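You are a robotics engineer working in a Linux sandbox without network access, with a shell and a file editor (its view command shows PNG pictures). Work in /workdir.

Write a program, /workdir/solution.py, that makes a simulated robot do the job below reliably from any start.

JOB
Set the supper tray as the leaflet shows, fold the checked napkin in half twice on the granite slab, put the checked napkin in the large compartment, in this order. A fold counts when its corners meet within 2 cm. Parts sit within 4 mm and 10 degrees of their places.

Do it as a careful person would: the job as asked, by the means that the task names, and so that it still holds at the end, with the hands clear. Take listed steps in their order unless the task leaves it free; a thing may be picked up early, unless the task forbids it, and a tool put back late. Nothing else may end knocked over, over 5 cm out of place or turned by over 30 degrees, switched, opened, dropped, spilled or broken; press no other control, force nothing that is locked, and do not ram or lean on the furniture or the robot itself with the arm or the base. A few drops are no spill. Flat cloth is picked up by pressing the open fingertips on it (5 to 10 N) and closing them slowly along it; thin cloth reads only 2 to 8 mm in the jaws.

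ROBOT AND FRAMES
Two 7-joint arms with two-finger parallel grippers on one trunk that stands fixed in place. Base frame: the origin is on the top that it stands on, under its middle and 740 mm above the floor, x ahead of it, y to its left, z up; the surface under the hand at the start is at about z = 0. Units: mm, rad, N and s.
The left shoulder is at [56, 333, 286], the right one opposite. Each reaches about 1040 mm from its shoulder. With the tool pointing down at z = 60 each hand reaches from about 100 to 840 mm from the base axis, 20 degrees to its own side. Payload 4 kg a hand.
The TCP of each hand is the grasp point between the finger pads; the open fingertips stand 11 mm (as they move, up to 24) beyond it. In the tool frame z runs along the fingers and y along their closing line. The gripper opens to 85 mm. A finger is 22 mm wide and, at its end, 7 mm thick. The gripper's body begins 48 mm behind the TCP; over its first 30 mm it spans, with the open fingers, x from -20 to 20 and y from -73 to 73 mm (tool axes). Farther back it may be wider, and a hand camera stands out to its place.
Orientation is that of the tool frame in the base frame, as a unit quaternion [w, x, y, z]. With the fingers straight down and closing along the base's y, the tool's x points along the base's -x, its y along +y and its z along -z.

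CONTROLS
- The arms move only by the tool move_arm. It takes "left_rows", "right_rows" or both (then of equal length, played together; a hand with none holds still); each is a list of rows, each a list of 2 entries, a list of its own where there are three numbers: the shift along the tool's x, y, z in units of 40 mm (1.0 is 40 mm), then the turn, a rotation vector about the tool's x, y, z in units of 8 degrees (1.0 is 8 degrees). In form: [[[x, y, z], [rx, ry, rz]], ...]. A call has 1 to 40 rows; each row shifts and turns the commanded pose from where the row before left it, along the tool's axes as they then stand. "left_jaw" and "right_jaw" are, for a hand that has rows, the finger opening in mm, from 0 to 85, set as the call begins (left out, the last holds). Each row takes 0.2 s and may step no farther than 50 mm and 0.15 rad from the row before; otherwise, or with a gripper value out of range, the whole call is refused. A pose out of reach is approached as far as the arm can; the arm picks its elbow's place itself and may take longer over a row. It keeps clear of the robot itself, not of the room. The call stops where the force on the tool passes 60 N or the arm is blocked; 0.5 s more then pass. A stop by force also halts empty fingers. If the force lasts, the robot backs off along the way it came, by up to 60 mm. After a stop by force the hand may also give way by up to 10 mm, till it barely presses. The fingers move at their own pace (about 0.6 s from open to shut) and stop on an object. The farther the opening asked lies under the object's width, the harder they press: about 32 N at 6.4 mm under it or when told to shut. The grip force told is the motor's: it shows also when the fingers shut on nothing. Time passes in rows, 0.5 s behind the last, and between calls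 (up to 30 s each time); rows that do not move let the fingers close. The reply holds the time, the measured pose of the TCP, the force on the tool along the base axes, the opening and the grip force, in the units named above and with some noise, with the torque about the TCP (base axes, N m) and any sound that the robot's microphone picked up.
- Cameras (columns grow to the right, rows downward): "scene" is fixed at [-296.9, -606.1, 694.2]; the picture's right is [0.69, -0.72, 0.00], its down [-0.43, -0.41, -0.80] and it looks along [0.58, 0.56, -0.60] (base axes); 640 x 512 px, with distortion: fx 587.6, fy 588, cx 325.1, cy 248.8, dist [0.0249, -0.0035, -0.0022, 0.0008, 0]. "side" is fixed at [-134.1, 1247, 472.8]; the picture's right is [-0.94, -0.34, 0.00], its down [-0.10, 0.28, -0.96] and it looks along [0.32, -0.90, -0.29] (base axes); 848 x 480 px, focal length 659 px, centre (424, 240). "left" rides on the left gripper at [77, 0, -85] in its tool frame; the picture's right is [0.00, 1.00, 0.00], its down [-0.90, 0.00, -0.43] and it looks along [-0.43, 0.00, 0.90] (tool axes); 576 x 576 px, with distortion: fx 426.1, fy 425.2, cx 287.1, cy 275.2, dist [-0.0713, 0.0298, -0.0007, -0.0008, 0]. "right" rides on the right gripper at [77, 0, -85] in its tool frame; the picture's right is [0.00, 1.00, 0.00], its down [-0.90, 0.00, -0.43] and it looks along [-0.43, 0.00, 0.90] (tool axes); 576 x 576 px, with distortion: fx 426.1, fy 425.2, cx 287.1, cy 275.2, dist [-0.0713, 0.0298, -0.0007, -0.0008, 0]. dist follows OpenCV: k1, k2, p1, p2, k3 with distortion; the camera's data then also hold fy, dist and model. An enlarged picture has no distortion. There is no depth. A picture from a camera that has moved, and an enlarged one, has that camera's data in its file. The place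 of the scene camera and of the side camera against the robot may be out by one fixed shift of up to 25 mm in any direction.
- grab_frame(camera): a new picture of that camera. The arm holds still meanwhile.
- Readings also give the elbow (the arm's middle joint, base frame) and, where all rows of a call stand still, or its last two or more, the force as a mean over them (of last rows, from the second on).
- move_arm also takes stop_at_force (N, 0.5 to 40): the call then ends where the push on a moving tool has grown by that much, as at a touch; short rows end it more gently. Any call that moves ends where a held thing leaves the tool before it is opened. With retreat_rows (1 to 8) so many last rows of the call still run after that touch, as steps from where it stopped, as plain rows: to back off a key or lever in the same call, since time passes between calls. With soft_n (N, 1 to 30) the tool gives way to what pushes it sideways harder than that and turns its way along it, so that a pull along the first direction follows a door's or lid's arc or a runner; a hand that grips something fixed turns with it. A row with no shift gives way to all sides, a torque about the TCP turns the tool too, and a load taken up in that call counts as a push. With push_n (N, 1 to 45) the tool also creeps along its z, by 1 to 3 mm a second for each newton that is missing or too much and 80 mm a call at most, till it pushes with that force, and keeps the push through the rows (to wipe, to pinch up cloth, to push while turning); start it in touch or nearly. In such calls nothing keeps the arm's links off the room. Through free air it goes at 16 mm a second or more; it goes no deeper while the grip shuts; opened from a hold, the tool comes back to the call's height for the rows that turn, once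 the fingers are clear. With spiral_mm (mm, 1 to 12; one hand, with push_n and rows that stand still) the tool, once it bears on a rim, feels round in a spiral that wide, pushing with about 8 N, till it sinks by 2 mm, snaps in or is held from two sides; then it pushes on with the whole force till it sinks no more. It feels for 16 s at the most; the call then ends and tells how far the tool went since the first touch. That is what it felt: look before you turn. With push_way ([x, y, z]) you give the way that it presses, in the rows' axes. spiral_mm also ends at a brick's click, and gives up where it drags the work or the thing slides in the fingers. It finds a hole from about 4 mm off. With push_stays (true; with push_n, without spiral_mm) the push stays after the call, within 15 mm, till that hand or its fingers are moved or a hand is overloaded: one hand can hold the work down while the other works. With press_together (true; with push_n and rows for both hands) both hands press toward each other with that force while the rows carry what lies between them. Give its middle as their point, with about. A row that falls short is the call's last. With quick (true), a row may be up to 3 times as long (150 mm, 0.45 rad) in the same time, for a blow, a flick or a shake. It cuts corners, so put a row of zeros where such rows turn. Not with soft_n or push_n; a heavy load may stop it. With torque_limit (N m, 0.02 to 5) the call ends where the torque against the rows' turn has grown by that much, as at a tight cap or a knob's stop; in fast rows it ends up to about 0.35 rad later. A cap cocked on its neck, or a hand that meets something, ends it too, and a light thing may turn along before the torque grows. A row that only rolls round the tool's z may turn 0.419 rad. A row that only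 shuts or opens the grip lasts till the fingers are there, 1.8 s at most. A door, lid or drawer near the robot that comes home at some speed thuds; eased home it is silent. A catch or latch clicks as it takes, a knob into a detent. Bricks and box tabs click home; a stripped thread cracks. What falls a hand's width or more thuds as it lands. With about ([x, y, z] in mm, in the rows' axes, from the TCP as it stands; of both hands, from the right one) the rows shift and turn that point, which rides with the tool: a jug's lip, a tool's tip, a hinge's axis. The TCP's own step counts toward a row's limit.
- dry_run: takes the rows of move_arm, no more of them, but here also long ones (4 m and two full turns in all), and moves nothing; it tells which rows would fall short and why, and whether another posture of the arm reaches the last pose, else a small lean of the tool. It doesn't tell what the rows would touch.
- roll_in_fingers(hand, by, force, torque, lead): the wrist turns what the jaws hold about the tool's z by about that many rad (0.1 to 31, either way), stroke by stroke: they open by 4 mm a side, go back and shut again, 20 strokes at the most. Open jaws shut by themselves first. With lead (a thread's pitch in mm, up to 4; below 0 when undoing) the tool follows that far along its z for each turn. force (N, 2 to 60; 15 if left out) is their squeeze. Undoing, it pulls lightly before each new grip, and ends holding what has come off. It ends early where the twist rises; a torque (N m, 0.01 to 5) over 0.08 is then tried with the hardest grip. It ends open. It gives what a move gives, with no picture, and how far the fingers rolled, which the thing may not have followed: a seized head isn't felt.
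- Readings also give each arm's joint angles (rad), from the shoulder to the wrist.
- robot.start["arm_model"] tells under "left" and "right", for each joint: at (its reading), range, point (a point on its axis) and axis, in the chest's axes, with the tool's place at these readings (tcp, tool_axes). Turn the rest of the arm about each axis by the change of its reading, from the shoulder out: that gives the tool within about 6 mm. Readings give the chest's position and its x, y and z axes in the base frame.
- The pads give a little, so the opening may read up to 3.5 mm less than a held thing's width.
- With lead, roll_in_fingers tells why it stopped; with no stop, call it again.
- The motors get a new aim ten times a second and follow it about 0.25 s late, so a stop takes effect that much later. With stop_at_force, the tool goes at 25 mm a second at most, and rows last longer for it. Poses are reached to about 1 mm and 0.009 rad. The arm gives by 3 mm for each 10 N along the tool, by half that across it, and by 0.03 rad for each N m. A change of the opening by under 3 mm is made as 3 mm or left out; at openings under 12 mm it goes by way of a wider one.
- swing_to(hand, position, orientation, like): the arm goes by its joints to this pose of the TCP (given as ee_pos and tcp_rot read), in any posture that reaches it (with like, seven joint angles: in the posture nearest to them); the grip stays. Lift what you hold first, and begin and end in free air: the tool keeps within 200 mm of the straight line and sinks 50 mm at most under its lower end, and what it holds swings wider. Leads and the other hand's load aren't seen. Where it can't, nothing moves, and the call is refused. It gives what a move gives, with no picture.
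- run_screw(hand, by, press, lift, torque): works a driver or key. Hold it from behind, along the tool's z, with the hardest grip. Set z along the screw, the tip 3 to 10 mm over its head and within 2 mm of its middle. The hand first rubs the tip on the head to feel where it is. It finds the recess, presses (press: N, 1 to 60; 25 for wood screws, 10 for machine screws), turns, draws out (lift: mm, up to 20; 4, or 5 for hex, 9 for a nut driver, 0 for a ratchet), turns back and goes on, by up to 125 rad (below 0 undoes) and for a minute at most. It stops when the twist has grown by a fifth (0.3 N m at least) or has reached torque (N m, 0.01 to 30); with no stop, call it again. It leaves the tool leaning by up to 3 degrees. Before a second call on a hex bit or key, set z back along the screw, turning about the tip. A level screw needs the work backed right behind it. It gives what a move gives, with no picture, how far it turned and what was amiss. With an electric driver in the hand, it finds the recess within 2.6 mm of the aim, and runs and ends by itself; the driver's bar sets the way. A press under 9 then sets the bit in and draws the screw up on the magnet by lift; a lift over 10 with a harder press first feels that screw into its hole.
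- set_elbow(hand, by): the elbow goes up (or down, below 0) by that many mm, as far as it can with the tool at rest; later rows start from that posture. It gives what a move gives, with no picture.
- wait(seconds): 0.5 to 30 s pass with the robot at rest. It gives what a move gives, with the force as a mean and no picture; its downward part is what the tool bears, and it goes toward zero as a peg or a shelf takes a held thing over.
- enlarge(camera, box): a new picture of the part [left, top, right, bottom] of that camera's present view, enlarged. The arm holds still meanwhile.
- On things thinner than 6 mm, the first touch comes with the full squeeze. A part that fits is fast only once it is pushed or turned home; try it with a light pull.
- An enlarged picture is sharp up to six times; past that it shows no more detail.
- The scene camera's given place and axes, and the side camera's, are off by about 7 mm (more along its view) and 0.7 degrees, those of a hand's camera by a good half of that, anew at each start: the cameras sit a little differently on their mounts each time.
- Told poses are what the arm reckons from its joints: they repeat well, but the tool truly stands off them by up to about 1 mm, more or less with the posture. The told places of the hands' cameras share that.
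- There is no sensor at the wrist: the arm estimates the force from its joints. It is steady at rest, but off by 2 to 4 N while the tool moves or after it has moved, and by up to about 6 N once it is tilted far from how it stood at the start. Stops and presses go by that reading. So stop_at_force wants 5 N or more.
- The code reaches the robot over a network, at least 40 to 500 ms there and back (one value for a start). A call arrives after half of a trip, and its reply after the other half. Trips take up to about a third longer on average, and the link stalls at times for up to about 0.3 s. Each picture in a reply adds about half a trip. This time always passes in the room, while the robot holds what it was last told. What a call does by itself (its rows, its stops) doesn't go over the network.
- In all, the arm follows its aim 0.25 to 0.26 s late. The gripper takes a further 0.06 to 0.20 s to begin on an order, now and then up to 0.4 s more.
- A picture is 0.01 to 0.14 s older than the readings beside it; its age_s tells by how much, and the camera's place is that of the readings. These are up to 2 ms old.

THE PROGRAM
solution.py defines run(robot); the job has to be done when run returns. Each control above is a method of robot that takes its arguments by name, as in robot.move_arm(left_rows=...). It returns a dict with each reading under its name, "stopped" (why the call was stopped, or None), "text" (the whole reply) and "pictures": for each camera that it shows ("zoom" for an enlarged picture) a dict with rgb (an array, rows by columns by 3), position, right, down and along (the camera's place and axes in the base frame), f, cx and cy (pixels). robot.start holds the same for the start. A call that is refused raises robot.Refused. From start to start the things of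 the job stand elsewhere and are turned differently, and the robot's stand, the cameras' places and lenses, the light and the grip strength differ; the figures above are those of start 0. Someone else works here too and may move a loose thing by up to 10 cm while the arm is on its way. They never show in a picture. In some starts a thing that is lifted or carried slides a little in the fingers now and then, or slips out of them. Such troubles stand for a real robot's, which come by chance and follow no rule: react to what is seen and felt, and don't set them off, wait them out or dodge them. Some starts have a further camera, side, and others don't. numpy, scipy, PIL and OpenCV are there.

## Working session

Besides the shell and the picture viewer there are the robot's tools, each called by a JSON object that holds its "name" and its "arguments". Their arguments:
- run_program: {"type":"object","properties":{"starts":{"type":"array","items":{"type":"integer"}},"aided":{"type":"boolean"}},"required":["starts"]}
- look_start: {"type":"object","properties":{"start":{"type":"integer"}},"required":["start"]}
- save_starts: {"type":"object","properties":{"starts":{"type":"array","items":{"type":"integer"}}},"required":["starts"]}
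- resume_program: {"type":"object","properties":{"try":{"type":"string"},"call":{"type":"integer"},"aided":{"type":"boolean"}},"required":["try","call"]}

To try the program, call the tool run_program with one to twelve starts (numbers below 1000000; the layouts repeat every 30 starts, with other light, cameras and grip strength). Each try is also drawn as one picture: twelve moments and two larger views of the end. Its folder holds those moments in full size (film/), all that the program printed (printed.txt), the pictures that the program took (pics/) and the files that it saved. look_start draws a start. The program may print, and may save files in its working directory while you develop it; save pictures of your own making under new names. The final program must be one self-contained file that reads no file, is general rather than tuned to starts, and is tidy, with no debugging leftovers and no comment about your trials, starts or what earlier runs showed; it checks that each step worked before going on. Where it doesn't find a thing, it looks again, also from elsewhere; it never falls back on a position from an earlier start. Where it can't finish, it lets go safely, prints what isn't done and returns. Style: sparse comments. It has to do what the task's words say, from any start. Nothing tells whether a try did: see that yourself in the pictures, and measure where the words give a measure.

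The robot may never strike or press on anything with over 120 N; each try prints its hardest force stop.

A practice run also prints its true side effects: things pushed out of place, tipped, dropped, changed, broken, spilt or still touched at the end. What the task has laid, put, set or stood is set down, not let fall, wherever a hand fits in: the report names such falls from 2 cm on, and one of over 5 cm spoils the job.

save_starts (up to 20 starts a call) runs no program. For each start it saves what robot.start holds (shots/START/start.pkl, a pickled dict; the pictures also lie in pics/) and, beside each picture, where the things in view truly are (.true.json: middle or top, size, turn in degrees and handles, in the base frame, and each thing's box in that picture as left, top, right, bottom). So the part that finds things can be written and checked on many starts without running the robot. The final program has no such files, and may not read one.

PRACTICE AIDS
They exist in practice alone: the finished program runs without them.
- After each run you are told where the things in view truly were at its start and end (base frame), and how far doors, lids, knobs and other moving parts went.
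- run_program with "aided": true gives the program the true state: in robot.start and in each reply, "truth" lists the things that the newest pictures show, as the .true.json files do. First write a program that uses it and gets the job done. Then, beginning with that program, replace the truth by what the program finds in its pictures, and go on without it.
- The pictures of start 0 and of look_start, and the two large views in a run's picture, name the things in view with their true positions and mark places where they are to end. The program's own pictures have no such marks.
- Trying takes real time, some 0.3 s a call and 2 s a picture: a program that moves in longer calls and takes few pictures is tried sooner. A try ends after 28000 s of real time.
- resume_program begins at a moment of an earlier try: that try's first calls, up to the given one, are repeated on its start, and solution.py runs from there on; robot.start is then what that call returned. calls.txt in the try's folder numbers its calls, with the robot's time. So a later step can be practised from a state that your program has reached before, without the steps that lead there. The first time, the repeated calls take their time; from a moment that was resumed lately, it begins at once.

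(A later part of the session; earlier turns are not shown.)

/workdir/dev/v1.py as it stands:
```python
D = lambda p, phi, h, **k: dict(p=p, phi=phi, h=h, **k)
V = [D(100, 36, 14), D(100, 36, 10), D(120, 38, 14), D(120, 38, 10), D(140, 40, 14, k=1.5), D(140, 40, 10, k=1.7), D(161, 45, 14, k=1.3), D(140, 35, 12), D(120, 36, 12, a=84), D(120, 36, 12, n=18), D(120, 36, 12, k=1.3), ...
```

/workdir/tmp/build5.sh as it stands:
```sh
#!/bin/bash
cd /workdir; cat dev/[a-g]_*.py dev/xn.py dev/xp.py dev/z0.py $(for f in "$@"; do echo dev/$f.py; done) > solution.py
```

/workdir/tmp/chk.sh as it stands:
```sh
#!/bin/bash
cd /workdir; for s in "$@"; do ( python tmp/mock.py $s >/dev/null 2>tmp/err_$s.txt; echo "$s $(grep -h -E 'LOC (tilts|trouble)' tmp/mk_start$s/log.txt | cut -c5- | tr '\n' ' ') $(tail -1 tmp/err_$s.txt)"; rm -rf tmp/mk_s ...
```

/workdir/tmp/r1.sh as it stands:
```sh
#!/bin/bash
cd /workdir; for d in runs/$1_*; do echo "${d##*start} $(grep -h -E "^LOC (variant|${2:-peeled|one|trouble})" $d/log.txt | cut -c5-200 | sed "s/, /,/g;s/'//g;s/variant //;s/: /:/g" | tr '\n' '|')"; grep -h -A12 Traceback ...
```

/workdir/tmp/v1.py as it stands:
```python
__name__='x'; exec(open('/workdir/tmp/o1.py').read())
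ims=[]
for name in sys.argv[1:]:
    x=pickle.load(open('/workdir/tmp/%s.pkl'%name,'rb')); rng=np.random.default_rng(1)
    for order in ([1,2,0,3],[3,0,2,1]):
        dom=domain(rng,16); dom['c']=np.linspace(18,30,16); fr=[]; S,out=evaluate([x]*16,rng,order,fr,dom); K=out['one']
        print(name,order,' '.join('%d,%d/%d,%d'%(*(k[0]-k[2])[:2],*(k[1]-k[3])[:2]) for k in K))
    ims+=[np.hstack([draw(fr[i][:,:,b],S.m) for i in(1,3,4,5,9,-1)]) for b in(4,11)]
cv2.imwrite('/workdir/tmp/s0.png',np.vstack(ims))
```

```bash
cd /workdir; sed -i 's/D(140, 40, 10, k=1.7), D(161, 45, 14, k=1.3)/D(140, 40, 12, tilt=26, tend=26), D(161, 45, 14, k=1.5, tilt=24, tend=24)/' dev/v1.py; bash tmp/build5.sh z4 v1; bash tmp/chk.sh $(for i in 5 6; do echo $((10441+30*i)); done)
```

```text
10591 tilts [25, 25, 25, 25, 25, 25, 26, 26]  
10621 tilts [23, 23, 23, 23, 24, 23, 23, 23]  
```

{"name": "run_program", "arguments": {"starts": [10441,10471,10501,10531,10561,10591,10621,10651,10681,10711,10741,10771], "aided": true}}

```text
start 10441: the program ran to its end; ended at 68 s after 24 calls; force stops 0; side effects: none; picture: runs/044_start10441/film.png
truly, at the start (base frame, mm): soup cup middle [119.0, -215.0, 34.0], turned -61.0 degrees; soup cup cover middle [304.0, -238.0, 17.0], turned -103.0 degrees; salt pot middle [503.0, -54.0, 27.0], turned 155.0 degrees; pepper pot middle [505.0, -152.0, 27.0], turned -71.0 degrees; relish dish middle [434.0, -202.0, 16.0], turned -82.0 degrees; beech soup spoon middle [233.0, -122.0, 7.0], turned -121.0 degrees; checked napkin middle [371.0, -806.0, 8.0], its own corners [[209.0, -634.0, 9.0], [202.0, -958.0, 9.0], [525.0, -972.0, 9.0], [532.0, -648.0, 9.0]], 100% lying open; granite slab top [371.0, -806.0, 8.0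], turned -91.0 degrees; large compartment top [301.0, -404.0, 6.0], turned -91.0 degrees; empanada middle [422.0, 59.0, 23.0], turned -88.0 degrees; supper tray middle [357.0, -435.0, 9.0], turned -91.0 degrees; leaflet middle [646.0, -390.0, 133.0], turned -91.0 degrees; empanada middle [340.0, 60.0, 23.0], turned -97.0 degrees; walnut board middle [340.0, 60.0, 6.0], turned -91.0 degrees; empanada middle [258.0, 61.0, 23.0], turned -86.0 degrees; white pizza box right front ear middle [468.0, 249.0, 2.0], turned to -0.0 degrees (shut 90.0, open 0.0)
truly, at the end (base frame, mm): soup cup middle [119.0, -215.0, 34.0], turned -61.0 degrees; soup cup cover middle [304.0, -238.0, 17.0], turned -103.0 degrees; salt pot middle [503.0, -54.0, 27.0], turned 155.0 degrees; pepper pot middle [505.0, -152.0, 27.0], turned -71.0 degrees; relish dish middle [434.0, -202.0, 16.0], turned -82.0 degrees; beech soup spoon middle [233.0, -122.0, 7.0], turned -121.0 degrees; checked napkin middle [362.0, -734.0, 10.0], its own corners [[195.0, -658.0, 9.0], [200.0, -661.0, 14.0], [513.0, -648.0, 9.0], [518.0, -659.0, 9.0]], 53% lying open; granite slab top [371.0, -806.0, 8.0], turned -91.0 degrees; large compartment top [301.0, -404.0, 6.0], turned -91.0 degrees
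truly, parts that move: white pizza box right front ear turns from 90 (shut) to 0 (open) degrees: -0 at the start, -0 to -0 on the way, -0 at the end; white pizza box lid flap turns from 90 (shut) to 0 (open) degrees: 0 at the start, 0 to 0 on the way, 0 at the end; white pizza box left lid wing turns from 90 (shut) to 0 (open) degrees: 0 at the start, 0 to 0 on the way, 0 at the end; white pizza box lid turns from 90 (shut) to 0 (open) degrees: 0 at the start, 0 to 0 on the way, 0 at the end; white pizza box left back ear turns from 90 (shut) to 0 (open) degrees: 0 at the start, 0 to 0 on the way, 0 at the end; white pizza box back wall turns from 90 (shut) to 0 (open) degrees: -0 at the start, -0 to -0 on the way, -0 at the end

start 10471: the program ran to its end; ended at 64 s after 22 calls; force stops 0; side effects: none; picture: runs/044_start10471/film.png
truly, at the start (base frame, mm): soup cup middle [119.0, -215.0, 34.0], turned -61.0 degrees; soup cup cover middle [304.0, -238.0, 17.0], turned -103.0 degrees; salt pot middle [503.0, -54.0, 27.0], turned 155.0 degrees; pepper pot middle [505.0, -152.0, 27.0], turned -71.0 degrees; relish dish middle [434.0, -202.0, 16.0], turned -82.0 degrees; beech soup spoon middle [233.0, -122.0, 7.0], turned -121.0 degrees; checked napkin middle [371.0, -806.0, 8.0], its own corners [[209.0, -634.0, 9.0], [202.0, -958.0, 9.0], [525.0, -972.0, 9.0], [532.0, -648.0, 9.0]], 100% lying open; granite slab top [371.0, -806.0, 8.0], turned -91.0 degrees; large compartment top [301.0, -404.0, 6.0], turned -91.0 degrees; supper tray middle [357.0, -435.0, 9.0], turned -91.0 degrees; leaflet middle [646.0, -390.0, 133.0], turned -91.0 degrees; empanada middle [422.0, 59.0, 23.0], turned -88.0 degrees; empanada middle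 [340.0, 60.0, 23.0], turned -97.0 degrees; walnut board middle [340.0, 60.0, 6.0], turned -91.0 degrees; white pizza box right front ear middle [468.0, 249.0, 2.0], turned to -0.0 degrees (shut 90.0, open 0.0); empanada middle [258.0, 61.0, 23.0], turned -86.0 degrees
truly, at the end (base frame, mm): soup cup middle [119.0, -215.0, 34.0], turned -61.0 degrees; soup cup cover middle [304.0, -238.0, 17.0], turned -103.0 degrees; salt pot middle [503.0, -54.0, 27.0], turned 155.0 degrees; pepper pot middle [505.0, -152.0, 27.0], turned -71.0 degrees; relish dish middle [434.0, -202.0, 16.0], turned -82.0 degrees; beech soup spoon middle [233.0, -122.0, 7.0], turned -121.0 degrees; checked napkin middle [361.0, -736.0, 12.0], its own corners [[195.0, -657.0, 9.0], [200.0, -660.0, 10.0], [515.0, -691.0, 10.0], [518.0, -659.0, 9.0]], 51% lying open; granite slab top [371.0, -806.0, 8.0], turned -91.0 degrees; large compartment top [301.0, -404.0, 6.0], turned -91.0 degrees
truly, parts that move: white pizza box right front ear turns from 90 (shut) to 0 (open) degrees: -0 at the start, -0 to -0 on the way, -0 at the end; white pizza box lid flap turns from 90 (shut) to 0 (open) degrees: 0 at the start, 0 to 0 on the way, 0 at the end; white pizza box lid turns from 90 (shut) to 0 (open) degrees: 0 at the start, 0 to 0 on the way, 0 at the end; white pizza box right lid wing turns from 90 (shut) to 0 (open) degrees: 0 at the start, 0 to 0 on the way, 0 at the end; white pizza box back wall turns from 90 (shut) to 0 (open) degrees: -0 at the start, -0 to -0 on the way, -0 at the end

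start 10501: the program ran to its end; ended at 61 s after 22 calls; force stops 0; side effects: none; picture: runs/044_start10501/film.png
truly, at the start (base frame, mm): soup cup middle [119.0, -215.0, 34.0], turned -61.0 degrees; soup cup cover middle [304.0, -238.0, 17.0], turned -103.0 degrees; salt pot middle [503.0, -54.0, 27.0], turned 155.0 degrees; pepper pot middle [505.0, -152.0, 27.0], turned -71.0 degrees; relish dish middle [434.0, -202.0, 16.0], turned -82.0 degrees; beech soup spoon middle [233.0, -122.0, 7.0], turned -121.0 degrees; checked napkin middle [371.0, -806.0, 8.0], its own corners [[209.0, -634.0, 9.0], [202.0, -958.0, 9.0], [525.0, -972.0, 9.0], [532.0, -648.0, 9.0]], 100% lying open; granite slab top [371.0, -806.0, 8.0], turned -91.0 degrees; large compartment top [301.0, -404.0, 6.0], turned -91.0 degrees; empanada middle [422.0, 59.0, 23.0], turned -88.0 degrees; supper tray middle [357.0, -435.0, 9.0], turned -91.0 degrees; leaflet middle [646.0, -390.0, 133.0], turned -91.0 degrees; empanada middle [340.0, 60.0, 23.0], turned -97.0 degrees; walnut board middle [340.0, 60.0, 6.0], turned -91.0 degrees; white pizza box right front ear middle [468.0, 249.0, 2.0], turned to -0.0 degrees (shut 90.0, open 0.0); empanada middle [258.0, 61.0, 23.0], turned -86.0 degrees
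truly, at the end (base frame, mm): soup cup middle [119.0, -215.0, 34.0], turned -61.0 degrees; soup cup cover middle [304.0, -238.0, 17.0], turned -103.0 degrees; salt pot middle [503.0, -54.0, 27.0], turned 155.0 degrees; pepper pot middle [505.0, -152.0, 27.0], turned -71.0 degrees; relish dish middle [434.0, -202.0, 16.0], turned -82.0 degrees; beech soup spoon middle [233.0, -122.0, 7.0], turned -121.0 degrees; checked napkin middle [361.0, -733.0, 11.0], its own corners [[195.0, -657.0, 9.0], [202.0, -657.0, 13.0], [509.0, -646.0, 9.0], [518.0, -659.0, 9.0]], 53% lying open; granite slab top [371.0, -806.0, 8.0], turned -91.0 degrees; large compartment top [301.0, -404.0, 6.0], turned -91.0 degrees
truly, parts that move: white pizza box right front ear turns from 90 (shut) to 0 (open) degrees: -0 at the start, -0 to -0 on the way, -0 at the end; white pizza box lid flap turns from 90 (shut) to 0 (open) degrees: 0 at the start, 0 to 0 on the way, 0 at the end; white pizza box left lid wing turns from 90 (shut) to 0 (open) degrees: 0 at the start, 0 to 0 on the way, 0 at the end; white pizza box lid turns from 90 (shut) to 0 (open) degrees: 0 at the start, 0 to 0 on the way, 0 at the end; white pizza box left back ear turns from 90 (shut) to 0 (open) degrees: 0 at the start, 0 to 0 on the way, 0 at the end; white pizza box right lid wing turns from 90 (shut) to 0 (open) degrees: 0 at the start, 0 to 0 on the way, 0 at the end

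start 10531: the program ran to its end; ended at 60 s after 22 calls; force stops 0; side effects: none; picture: runs/044_start10531/film.png
truly, at the start (base frame, mm): soup cup middle [119.0, -215.0, 34.0], turned -61.0 degrees; soup cup cover middle [304.0, -238.0, 17.0], turned -103.0 degrees; salt pot middle [503.0, -54.0, 27.0], turned 155.0 degrees; pepper pot middle [505.0, -152.0, 27.0], turned -71.0 degrees; relish dish middle [434.0, -202.0, 16.0], turned -82.0 degrees; beech soup spoon middle [233.0, -122.0, 7.0], turned -121.0 degrees; checked napkin middle [371.0, -806.0, 8.0], its own corners [[209.0, -634.0, 9.0], [202.0, -958.0, 9.0], [525.0, -972.0, 9.0], [532.0, -648.0, 9.0]], 100% lying open; granite slab top [371.0, -806.0, 8.0], turned -91.0 degrees; large compartment top [301.0, -404.0, 6.0], turned -91.0 degrees; supper tray middle [357.0, -435.0, 9.0], turned -91.0 degrees; empanada middle [422.0, 59.0, 23.0], turned -88.0 degrees; empanada middle [340.0, 60.0, 23.0], turned -97.0 degrees; leaflet middle [646.0, -390.0, 133.0], turned -91.0 degrees; walnut board middle [340.0, 60.0, 6.0], turned -91.0 degrees; empanada middle [258.0, 61.0, 23.0], turned -86.0 degrees; white pizza box inner wall middle [352.0, 198.0, 2.0], turned to 0.0 degrees (shut 90.0, open 0.0)
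truly, at the end (base frame, mm): soup cup middle [119.0, -215.0, 34.0], turned -61.0 degrees; soup cup cover middle [304.0, -238.0, 17.0], turned -103.0 degrees; salt pot middle [503.0, -54.0, 27.0], turned 155.0 degrees; pepper pot middle [505.0, -152.0, 27.0], turned -71.0 degrees; relish dish middle [434.0, -202.0, 16.0], turned -82.0 degrees; beech soup spoon middle [233.0, -122.0, 7.0], turned -121.0 degrees; checked napkin middle [362.0, -734.0, 10.0], its own corners [[195.0, -657.0, 9.0], [201.0, -661.0, 11.0], [512.0, -648.0, 9.0], [518.0, -658.0, 9.0]], 53% lying open; granite slab top [371.0, -806.0, 8.0], turned -91.0 degrees; large compartment top [301.0, -404.0, 6.0], turned -91.0 degrees
truly, parts that move: white pizza box inner wall turns from 90 (shut) to 0 (open) degrees: 0 at the start, 0 to 0 on the way, 0 at the end; white pizza box lid flap turns from 90 (shut) to 0 (open) degrees: 0 at the start, 0 to 0 on the way, 0 at the end; white pizza box left lid wing turns from 90 (shut) to 0 (open) degrees: 0 at the start, 0 to 0 on the way, 0 at the end; white pizza box lid turns from 90 (shut) to 0 (open) degrees: 0 at the start, 0 to 0 on the way, 0 at the end; white pizza box left back ear turns from 90 (shut) to 0 (open) degrees: 0 at the start, 0 to 0 on the way, 0 at the end; white pizza box right back ear turns from 90 (shut) to 0 (open) degrees: 0 at the start, 0 to 0 on the way, 0 at the end

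start 10561: the program ran to its end; ended at 66 s after 22 calls; force stops 0; side effects: none; picture: runs/044_start10561/film.png
truly, at the start (base frame, mm): soup cup middle [119.0, -215.0, 34.0], turned -61.0 degrees; soup cup cover middle [304.0, -238.0, 17.0], turned -103.0 degrees; salt pot middle [503.0, -54.0, 27.0], turned 155.0 degrees; pepper pot middle [505.0, -152.0, 27.0], turned -71.0 degrees; relish dish middle [434.0, -202.0, 16.0], turned -82.0 degrees; beech soup spoon middle [233.0, -122.0, 7.0], turned -121.0 degrees; checked napkin middle [371.0, -806.0, 8.0], its own corners [[209.0, -634.0, 9.0], [202.0, -958.0, 9.0], [525.0, -972.0, 9.0], [532.0, -648.0, 9.0]], 100% lying open; granite slab top [371.0, -806.0, 8.0], turned -91.0 degrees; large compartment top [301.0, -404.0, 6.0], turned -91.0 degrees; supper tray middle [357.0, -435.0, 9.0], turned -91.0 degrees; leaflet middle [646.0, -390.0, 133.0], turned -91.0 degrees; empanada middle [340.0, 60.0, 23.0], turned -97.0 degrees; empanada middle [422.0, 59.0, 23.0], turned -88.0 degrees; walnut board middle [340.0, 60.0, 6.0], turned -91.0 degrees; empanada middle [258.0, 61.0, 23.0], turned -86.0 degrees; white pizza box inner wall middle [352.0, 198.0, 2.0], turned to 0.0 degrees (shut 90.0, open 0.0)
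truly, at the end (base frame, mm): soup cup middle [119.0, -215.0, 34.0], turned -61.0 degrees; soup cup cover middle [304.0, -238.0, 17.0], turned -103.0 degrees; salt pot middle [503.0, -54.0, 27.0], turned 155.0 degrees; pepper pot middle [505.0, -152.0, 27.0], turned -71.0 degrees; relish dish middle [434.0, -202.0, 16.0], turned -82.0 degrees; beech soup spoon middle [233.0, -122.0, 7.0], turned -121.0 degrees; checked napkin middle [361.0, -731.0, 12.0], its own corners [[190.0, -660.0, 9.0], [216.0, -683.0, 14.0], [514.0, -650.0, 11.0], [513.0, -654.0, 9.0]], 51% lying open; granite slab top [371.0, -806.0, 8.0], turned -91.0 degrees; large compartment top [301.0, -404.0, 6.0], turned -91.0 degrees
truly, parts that move: white pizza box inner wall turns from 90 (shut) to 0 (open) degrees: 0 at the start, 0 to 0 on the way, 0 at the end

start 10591: the program ran to its end; ended at 59 s after 22 calls; force stops 0; side effects: none; picture: runs/044_start10591/film.png
truly, at the start (base frame, mm): soup cup middle [119.0, -215.0, 34.0], turned -61.0 degrees; soup cup cover middle [304.0, -238.0, 17.0], turned -103.0 degrees; salt pot middle [503.0, -54.0, 27.0], turned 155.0 degrees; pepper pot middle [505.0, -152.0, 27.0], turned -71.0 degrees; relish dish middle [434.0, -202.0, 16.0], turned -82.0 degrees; beech soup spoon middle [233.0, -122.0, 7.0], turned -121.0 degrees; checked napkin middle [371.0, -806.0, 8.0], its own corners [[209.0, -634.0, 9.0], [202.0, -958.0, 9.0], [525.0, -972.0, 9.0], [532.0, -648.0, 9.0]], 100% lying open; granite slab top [371.0, -806.0, 8.0], turned -91.0 degrees; large compartment top [301.0, -404.0, 6.0], turned -91.0 degrees; supper tray middle [357.0, -435.0, 9.0], turned -91.0 degrees; leaflet middle [646.0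, -390.0, 133.0], turned -91.0 degrees; empanada middle [340.0, 60.0, 23.0], turned -97.0 degrees; empanada middle [422.0, 59.0, 23.0], turned -88.0 degrees; walnut board middle [340.0, 60.0, 6.0], turned -91.0 degrees; empanada middle [258.0, 61.0, 23.0], turned -86.0 degrees; white pizza box inner wall middle [352.0, 198.0, 2.0], turned to 0.0 degrees (shut 90.0, open 0.0)
truly, at the end (base frame, mm): soup cup middle [119.0, -215.0, 34.0], turned -61.0 degrees; soup cup cover middle [304.0, -238.0, 17.0], turned -103.0 degrees; salt pot middle [503.0, -54.0, 27.0], turned 155.0 degrees; pepper pot middle [505.0, -152.0, 27.0], turned -71.0 degrees; relish dish middle [434.0, -202.0, 16.0], turned -82.0 degrees; beech soup spoon middle [233.0, -122.0, 7.0], turned -121.0 degrees; checked napkin middle [312.0, -731.0, 11.0], its own corners [[93.0, -727.0, 1.0], [219.0, -676.0, 13.0], [512.0, -718.0, 9.0], [384.0, -591.0, 5.0]], 57% lying open; granite slab top [371.0, -806.0, 8.0], turned -91.0 degrees; large compartment top [301.0, -404.0, 6.0], turned -91.0 degrees
truly, parts that move: white pizza box inner wall turns from 90 (shut) to 0 (open) degrees: 0 at the start, 0 to 0 on the way, 0 at the end

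start 10621: the program ran to its end; ended at 68 s after 22 calls; force stops 0; side effects: none; picture: runs/044_start10621/film.png
truly, at the start (base frame, mm): soup cup middle [119.0, -215.0, 34.0], turned -61.0 degrees; soup cup cover middle [304.0, -238.0, 17.0], turned -103.0 degrees; salt pot middle [503.0, -54.0, 27.0], turned 155.0 degrees; pepper pot middle [505.0, -152.0, 27.0], turned -71.0 degrees; relish dish middle [434.0, -202.0, 16.0], turned -82.0 degrees; beech soup spoon middle [233.0, -122.0, 7.0], turned -121.0 degrees; checked napkin middle [371.0, -806.0, 8.0], its own corners [[209.0, -634.0, 9.0], [202.0, -958.0, 9.0], [525.0, -972.0, 9.0], [532.0, -648.0, 9.0]], 100% lying open; granite slab top [371.0, -806.0, 8.0], turned -91.0 degrees; large compartment top [301.0, -404.0, 6.0], turned -91.0 degrees; leaflet middle [646.0, -390.0, 133.0], turned -91.0 degrees; supper tray middle [357.0, -435.0, 9.0], turned -91.0 degrees; empanada middle [422.0, 59.0, 23.0], turned -88.0 degrees; empanada middle [340.0, 60.0, 23.0], turned -97.0 degrees; walnut board middle [340.0, 60.0, 6.0], turned -91.0 degrees; empanada middle [258.0, 61.0, 23.0], turned -86.0 degrees; white pizza box inner wall middle [352.0, 198.0, 2.0], turned to 0.0 degrees (shut 90.0, open 0.0)
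truly, at the end (base frame, mm): soup cup middle [119.0, -215.0, 34.0], turned -61.0 degrees; soup cup cover middle [304.0, -238.0, 17.0], turned -103.0 degrees; salt pot middle [503.0, -54.0, 27.0], turned 155.0 degrees; pepper pot middle [505.0, -152.0, 27.0], turned -71.0 degrees; relish dish middle [434.0, -202.0, 16.0], turned -82.0 degrees; beech soup spoon middle [233.0, -122.0, 7.0], turned -121.0 degrees; checked napkin middle [359.0, -732.0, 12.0], its own corners [[181.0, -669.0, 9.0], [227.0, -726.0, 54.0], [512.0, -645.0, 9.0], [502.0, -643.0, 9.0]], 52% lying open; granite slab top [371.0, -806.0, 8.0], turned -91.0 degrees; large compartment top [301.0, -404.0, 6.0], turned -91.0 degrees
truly, parts that move: white pizza box inner wall turns from 90 (shut) to 0 (open) degrees: 0 at the start, 0 to 0 on the way, 0 at the end; white pizza box lid turns from 90 (shut) to 0 (open) degrees: 0 at the start, 0 to 0 on the way, 0 at the end; white pizza box right lid wing turns from 90 (shut) to 0 (open) degrees: 0 at the start, 0 to 0 on the way, 0 at the end; white pizza box back wall turns from 90 (shut) to 0 (open) degrees: -0 at the start, -0 to -0 on the way, -0 at the end; white pizza box right back ear turns from 90 (shut) to 0 (open) degrees: 0 at the start, 0 to 0 on the way, 0 at the end

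start 10651: the program ran to its end; ended at 58 s after 22 calls; force stops 0; side effects: none; picture: runs/044_start10651/film.png
truly, at the start (base frame, mm): soup cup middle [119.0, -215.0, 34.0], turned -61.0 degrees; soup cup cover middle [304.0, -238.0, 17.0], turned -103.0 degrees; salt pot middle [503.0, -54.0, 27.0], turned 155.0 degrees; pepper pot middle [505.0, -152.0, 27.0], turned -71.0 degrees; relish dish middle [434.0, -202.0, 16.0], turned -82.0 degrees; beech soup spoon middle [233.0, -122.0, 7.0], turned -121.0 degrees; checked napkin middle [371.0, -806.0, 8.0], its own corners [[209.0, -634.0, 9.0], [202.0, -958.0, 9.0], [525.0, -972.0, 9.0], [532.0, -648.0, 9.0]], 100% lying open; granite slab top [371.0, -806.0, 8.0], turned -91.0 degrees; large compartment top [301.0, -404.0, 6.0], turned -91.0 degrees; empanada middle [422.0, 59.0, 23.0], turned -88.0 degrees; empanada middle [340.0, 60.0, 23.0], turned -97.0 degrees; leaflet middle [646.0, -390.0, 133.0], turned -91.0 degrees; walnut board middle [340.0, 60.0, 6.0], turned -91.0 degrees; supper tray middle [357.0, -435.0, 9.0], turned -91.0 degrees; empanada middle [258.0, 61.0, 23.0], turned -86.0 degrees; white pizza box inner wall middle [352.0, 198.0, 2.0], turned to 0.0 degrees (shut 90.0, open 0.0)
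truly, at the end (base frame, mm): soup cup middle [119.0, -215.0, 34.0], turned -61.0 degrees; soup cup cover middle [304.0, -238.0, 17.0], turned -103.0 degrees; salt pot middle [503.0, -54.0, 27.0], turned 155.0 degrees; pepper pot middle [505.0, -152.0, 27.0], turned -71.0 degrees; relish dish middle [434.0, -202.0, 16.0], turned -82.0 degrees; beech soup spoon middle [233.0, -122.0, 7.0], turned -121.0 degrees; checked napkin middle [362.0, -733.0, 10.0], its own corners [[193.0, -659.0, 9.0], [202.0, -657.0, 13.0], [512.0, -647.0, 9.0], [517.0, -658.0, 9.0]], 53% lying open; granite slab top [371.0, -806.0, 8.0], turned -91.0 degrees; large compartment top [301.0, -404.0, 6.0], turned -91.0 degrees
truly, parts that move: white pizza box inner wall turns from 90 (shut) to 0 (open) degrees: 0 at the start, 0 to 0 on the way, 0 at the end

start 10681: the program ran to its end; ended at 61 s after 22 calls; force stops 0; side effects: none; picture: runs/044_start10681/film.png
truly, at the start (base frame, mm): soup cup middle [119.0, -215.0, 34.0], turned -61.0 degrees; soup cup cover middle [304.0, -238.0, 17.0], turned -103.0 degrees; salt pot middle [503.0, -54.0, 27.0], turned 155.0 degrees; pepper pot middle [505.0, -152.0, 27.0], turned -71.0 degrees; relish dish middle [434.0, -202.0, 16.0], turned -82.0 degrees; beech soup spoon middle [233.0, -122.0, 7.0], turned -121.0 degrees; checked napkin middle [371.0, -806.0, 8.0], its own corners [[209.0, -634.0, 9.0], [202.0, -958.0, 9.0], [525.0, -972.0, 9.0], [532.0, -648.0, 9.0]], 100% lying open; granite slab top [371.0, -806.0, 8.0], turned -91.0 degrees; large compartment top [301.0, -404.0, 6.0], turned -91.0 degrees; empanada middle [340.0, 60.0, 23.0], turned -97.0 degrees; empanada middle [422.0,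 59.0, 23.0], turned -88.0 degrees; walnut board middle [340.0, 60.0, 6.0], turned -91.0 degrees; empanada middle [258.0, 61.0, 23.0], turned -86.0 degrees; supper tray middle [357.0, -435.0, 9.0], turned -91.0 degrees; white pizza box inner wall middle [352.0, 198.0, 2.0], turned to 0.0 degrees (shut 90.0, open 0.0); leaflet middle [646.0, -390.0, 133.0], turned -91.0 degrees
truly, at the end (base frame, mm): soup cup middle [119.0, -215.0, 34.0], turned -61.0 degrees; soup cup cover middle [304.0, -238.0, 17.0], turned -103.0 degrees; salt pot middle [503.0, -54.0, 27.0], turned 155.0 degrees; pepper pot middle [505.0, -152.0, 27.0], turned -71.0 degrees; relish dish middle [434.0, -202.0, 16.0], turned -82.0 degrees; beech soup spoon middle [233.0, -122.0, 7.0], turned -121.0 degrees; checked napkin middle [364.0, -735.0, 11.0], its own corners [[196.0, -657.0, 9.0], [270.0, -728.0, 13.0], [513.0, -647.0, 9.0], [519.0, -659.0, 9.0]], 53% lying open; granite slab top [371.0, -806.0, 8.0], turned -91.0 degrees; large compartment top [301.0, -404.0, 6.0], turned -91.0 degrees
truly, parts that move: white pizza box inner wall turns from 90 (shut) to 0 (open) degrees: 0 at the start, 0 to 0 on the way, 0 at the end

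start 10711: the program ran to its end; ended at 59 s after 22 calls; force stops 0; side effects: none; picture: runs/044_start10711/film.png
truly, at the start (base frame, mm): soup cup middle [119.0, -215.0, 34.0], turned -61.0 degrees; soup cup cover middle [304.0, -238.0, 17.0], turned -103.0 degrees; salt pot middle [503.0, -54.0, 27.0], turned 155.0 degrees; pepper pot middle [505.0, -152.0, 27.0], turned -71.0 degrees; relish dish middle [434.0, -202.0, 16.0], turned -82.0 degrees; beech soup spoon middle [233.0, -122.0, 7.0], turned -121.0 degrees; checked napkin middle [371.0, -806.0, 8.0], its own corners [[209.0, -634.0, 9.0], [202.0, -958.0, 9.0], [525.0, -972.0, 9.0], [532.0, -648.0, 9.0]], 100% lying open; granite slab top [371.0, -806.0, 8.0], turned -91.0 degrees; large compartment top [301.0, -404.0, 6.0], turned -91.0 degrees; empanada middle [340.0, 60.0, 23.0], turned -97.0 degrees; empanada middle [422.0, 59.0, 23.0], turned -88.0 degrees; walnut board middle [340.0, 60.0, 6.0], turned -91.0 degrees; empanada middle [258.0, 61.0, 23.0], turned -86.0 degrees; white pizza box inner wall middle [352.0, 198.0, 2.0], turned to 0.0 degrees (shut 90.0, open 0.0); supper tray middle [357.0, -435.0, 9.0], turned -91.0 degrees; white pizza box wall top middle [352.0, 225.0, 2.0], turned to -0.0 degrees (shut 90.0, open 0.0)
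truly, at the end (base frame, mm): soup cup middle [119.0, -215.0, 34.0], turned -61.0 degrees; soup cup cover middle [304.0, -238.0, 17.0], turned -103.0 degrees; salt pot middle [503.0, -54.0, 27.0], turned 155.0 degrees; pepper pot middle [505.0, -152.0, 27.0], turned -71.0 degrees; relish dish middle [434.0, -202.0, 16.0], turned -82.0 degrees; beech soup spoon middle [233.0, -122.0, 7.0], turned -121.0 degrees; checked napkin middle [362.0, -735.0, 10.0], its own corners [[194.0, -658.0, 9.0], [205.0, -658.0, 10.0], [514.0, -652.0, 9.0], [518.0, -659.0, 9.0]], 53% lying open; granite slab top [371.0, -806.0, 8.0], turned -91.0 degrees; large compartment top [301.0, -404.0, 6.0], turned -91.0 degrees
truly, parts that move: white pizza box inner wall turns from 90 (shut) to 0 (open) degrees: 0 at the start, 0 to 0 on the way, 0 at the end; white pizza box wall top turns from 90 (shut) to 0 (open) degrees: -0 at the start, -0 to -0 on the way, -0 at the end

start 10741: the program ran to its end; ended at 61 s after 24 calls; force stops 0; side effects: none; picture: runs/044_start10741/film.png
truly, at the start (base frame, mm): soup cup middle [119.0, -215.0, 34.0], turned -61.0 degrees; soup cup cover middle [304.0, -238.0, 17.0], turned -103.0 degrees; salt pot middle [503.0, -54.0, 27.0], turned 155.0 degrees; pepper pot middle [505.0, -152.0, 27.0], turned -71.0 degrees; relish dish middle [434.0, -202.0, 16.0], turned -82.0 degrees; beech soup spoon middle [233.0, -122.0, 7.0], turned -121.0 degrees; checked napkin middle [371.0, -806.0, 8.0], its own corners [[209.0, -634.0, 9.0], [202.0, -958.0, 9.0], [525.0, -972.0, 9.0], [532.0, -648.0, 9.0]], 100% lying open; granite slab top [371.0, -806.0, 8.0], turned -91.0 degrees; large compartment top [301.0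, -404.0, 6.0], turned -91.0 degrees; supper tray middle [357.0, -435.0, 9.0], turned -91.0 degrees; leaflet middle [646.0, -390.0, 133.0], turned -91.0 degrees; empanada middle [422.0, 59.0, 23.0], turned -88.0 degrees; empanada middle [340.0, 60.0, 23.0], turned -97.0 degrees; walnut board middle [340.0, 60.0, 6.0], turned -91.0 degrees; empanada middle [258.0, 61.0, 23.0], turned -86.0 degrees; white pizza box right front ear middle [468.0, 249.0, 2.0], turned to -0.0 degrees (shut 90.0, open 0.0)
truly, at the end (base frame, mm): soup cup middle [119.0, -215.0, 34.0], turned -61.0 degrees; soup cup cover middle [304.0, -238.0, 17.0], turned -103.0 degrees; salt pot middle [503.0, -54.0, 27.0], turned 155.0 degrees; pepper pot middle [505.0, -152.0, 27.0], turned -71.0 degrees; relish dish middle [434.0, -202.0, 16.0], turned -82.0 degrees; beech soup spoon middle [233.0, -122.0, 7.0], turned -121.0 degrees; checked napkin middle [362.0, -732.0, 11.0], its own corners [[196.0, -657.0, 9.0], [207.0, -711.0, 46.0], [507.0, -636.0, 9.0], [519.0, -658.0, 9.0]], 54% lying open; granite slab top [371.0, -806.0, 8.0], turned -91.0 degrees; large compartment top [301.0, -404.0, 6.0], turned -91.0 degrees
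truly, parts that move: white pizza box right front ear turns from 90 (shut) to 0 (open) degrees: -0 at the start, -0 to -0 on the way, -0 at the end; white pizza box lid turns from 90 (shut) to 0 (open) degrees: 0 at the start, 0 to 0 on the way, 0 at the end; white pizza box right lid wing turns from 90 (shut) to 0 (open) degrees: 0 at the start, 0 to 0 on the way, 0 at the end; white pizza box back wall turns from 90 (shut) to 0 (open) degrees: -0 at the start, -0 to -0 on the way, -0 at the end

start 10771: the program ran to its end; ended at 62 s after 22 calls; force stops 0; side effects: none; picture: runs/044_start10771/film.png
truly, at the start (base frame, mm): soup cup middle [119.0, -215.0, 34.0], turned -61.0 degrees; soup cup cover middle [304.0, -238.0, 17.0], turned -103.0 degrees; salt pot middle [503.0, -54.0, 27.0], turned 155.0 degrees; pepper pot middle [505.0, -152.0, 27.0], turned -71.0 degrees; relish dish middle [434.0, -202.0, 16.0], turned -82.0 degrees; beech soup spoon middle [233.0, -122.0, 7.0], turned -121.0 degrees; checked napkin middle [371.0, -806.0, 8.0], its own corners [[209.0, -634.0, 9.0], [202.0, -958.0, 9.0], [525.0, -972.0, 9.0], [532.0, -648.0, 9.0]], 100% lying open; granite slab top [371.0, -806.0, 8.0], turned -91.0 degrees; large compartment top [301.0, -404.0, 6.0], turned -91.0 degrees; empanada middle [422.0, 59.0, 23.0], turned -88.0 degrees; empanada middle [340.0, 60.0, 23.0], turned -97.0 degrees; walnut board middle [340.0, 60.0, 6.0], turned -91.0 degrees; empanada middle [258.0, 61.0, 23.0], turned -86.0 degrees; supper tray middle [357.0, -435.0, 9.0], turned -91.0 degrees; leaflet middle [646.0, -390.0, 133.0], turned -91.0 degrees; white pizza box inner wall middle [352.0, 198.0, 2.0], turned to 0.0 degrees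 (shut 90.0, open 0.0)
truly, at the end (base frame, mm): soup cup middle [119.0, -215.0, 34.0], turned -61.0 degrees; soup cup cover middle [304.0, -238.0, 17.0], turned -103.0 degrees; salt pot middle [503.0, -54.0, 27.0], turned 155.0 degrees; pepper pot middle [505.0, -152.0, 27.0], turned -71.0 degrees; relish dish middle [434.0, -202.0, 16.0], turned -82.0 degrees; beech soup spoon middle [233.0, -122.0, 7.0], turned -121.0 degrees; checked napkin middle [361.0, -737.0, 10.0], its own corners [[194.0, -654.0, 9.0], [203.0, -661.0, 10.0], [515.0, -659.0, 10.0], [517.0, -658.0, 9.0]], 53% lying open; granite slab top [371.0, -806.0, 8.0], turned -91.0 degrees; large compartment top [301.0, -404.0, 6.0], turned -91.0 degrees
truly, parts that move: white pizza box inner wall turns from 90 (shut) to 0 (open) degrees: 0 at the start, 0 to 0 on the way, 0 at the end
```

```bash
cd /workdir; bash tmp/r1.sh 044
```

```text
10441 {p:100,phi:36,h:14}|peeled [[188,270,50],[319,0,11]] top 50|one  1-3 [-3,5] 2-4 [11,-5] top 25 |
10471 {p:100,phi:36,h:10}|peeled [[182,273,45],[320,1,12]] top 45|one  1-3 [-3,5] 2-4 [-32,-3] top 34 |
10501 {p:120,phi:38,h:14}|peeled [[206,287,49],[324,4,19]] top 49|one  1-3 [0,7] 2-4 [13,-9] top 26 |
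10531 {p:120,phi:38,h:10}|peeled [[221,290,45],[322,2,14]] top 45|one  1-3 [-4,6] 2-4 [10,-6] top 25 |
10561 {p:140,phi:40,h:14,k:1.5}|peeled [[227,294,44],[323,2,15]] top 44|one  1-3 [-22,26] 2-4 [4,1] top 34 |
10591 {p:140,phi:40,h:12,tilt:26,tend:26}|peeled [[226,295,42],[324,3,16]] top 42|one  1-3 [53,125] 2-4 [-125,130] top 38 |
10621 {p:161,phi:45,h:14,k:1.5,tilt:24,tend:24}|peeled [[229,279,46],[315,0,9]] top 47|one  1-3 [-56,47] 2-4 [-2,10] top 54 |
10651 {p:140,phi:35,h:12}|peeled [[206,313,45],[351,38,13]] top 45|one  1-3 [2,9] 2-4 [11,-5] top 25 |
10681 {p:120,phi:36,h:12,a:84}|peeled [[192,219,30],[333,13,21]] top 40|one  1-3 [-70,75] 2-4 [12,-6] top 28 |
10711 {p:120,phi:36,h:12,n:18}|peeled [[193,290,41],[332,13,21]] top 42|one  1-3 [0,11] 2-4 [7,-4] top 26 |
10741 {p:120,phi:36,h:12,k:1.3}|peeled [[176,261,48],[337,18,17]] top 48|one  1-3 [-54,12] 2-4 [22,-12] top 46 |
10771 {p:120,phi:36,h:12,last:0}|peeled [[195,290,43],[332,12,21]] top 44|one  1-3 [-7,9] 2-4 [-1,-2] top 24 |
```

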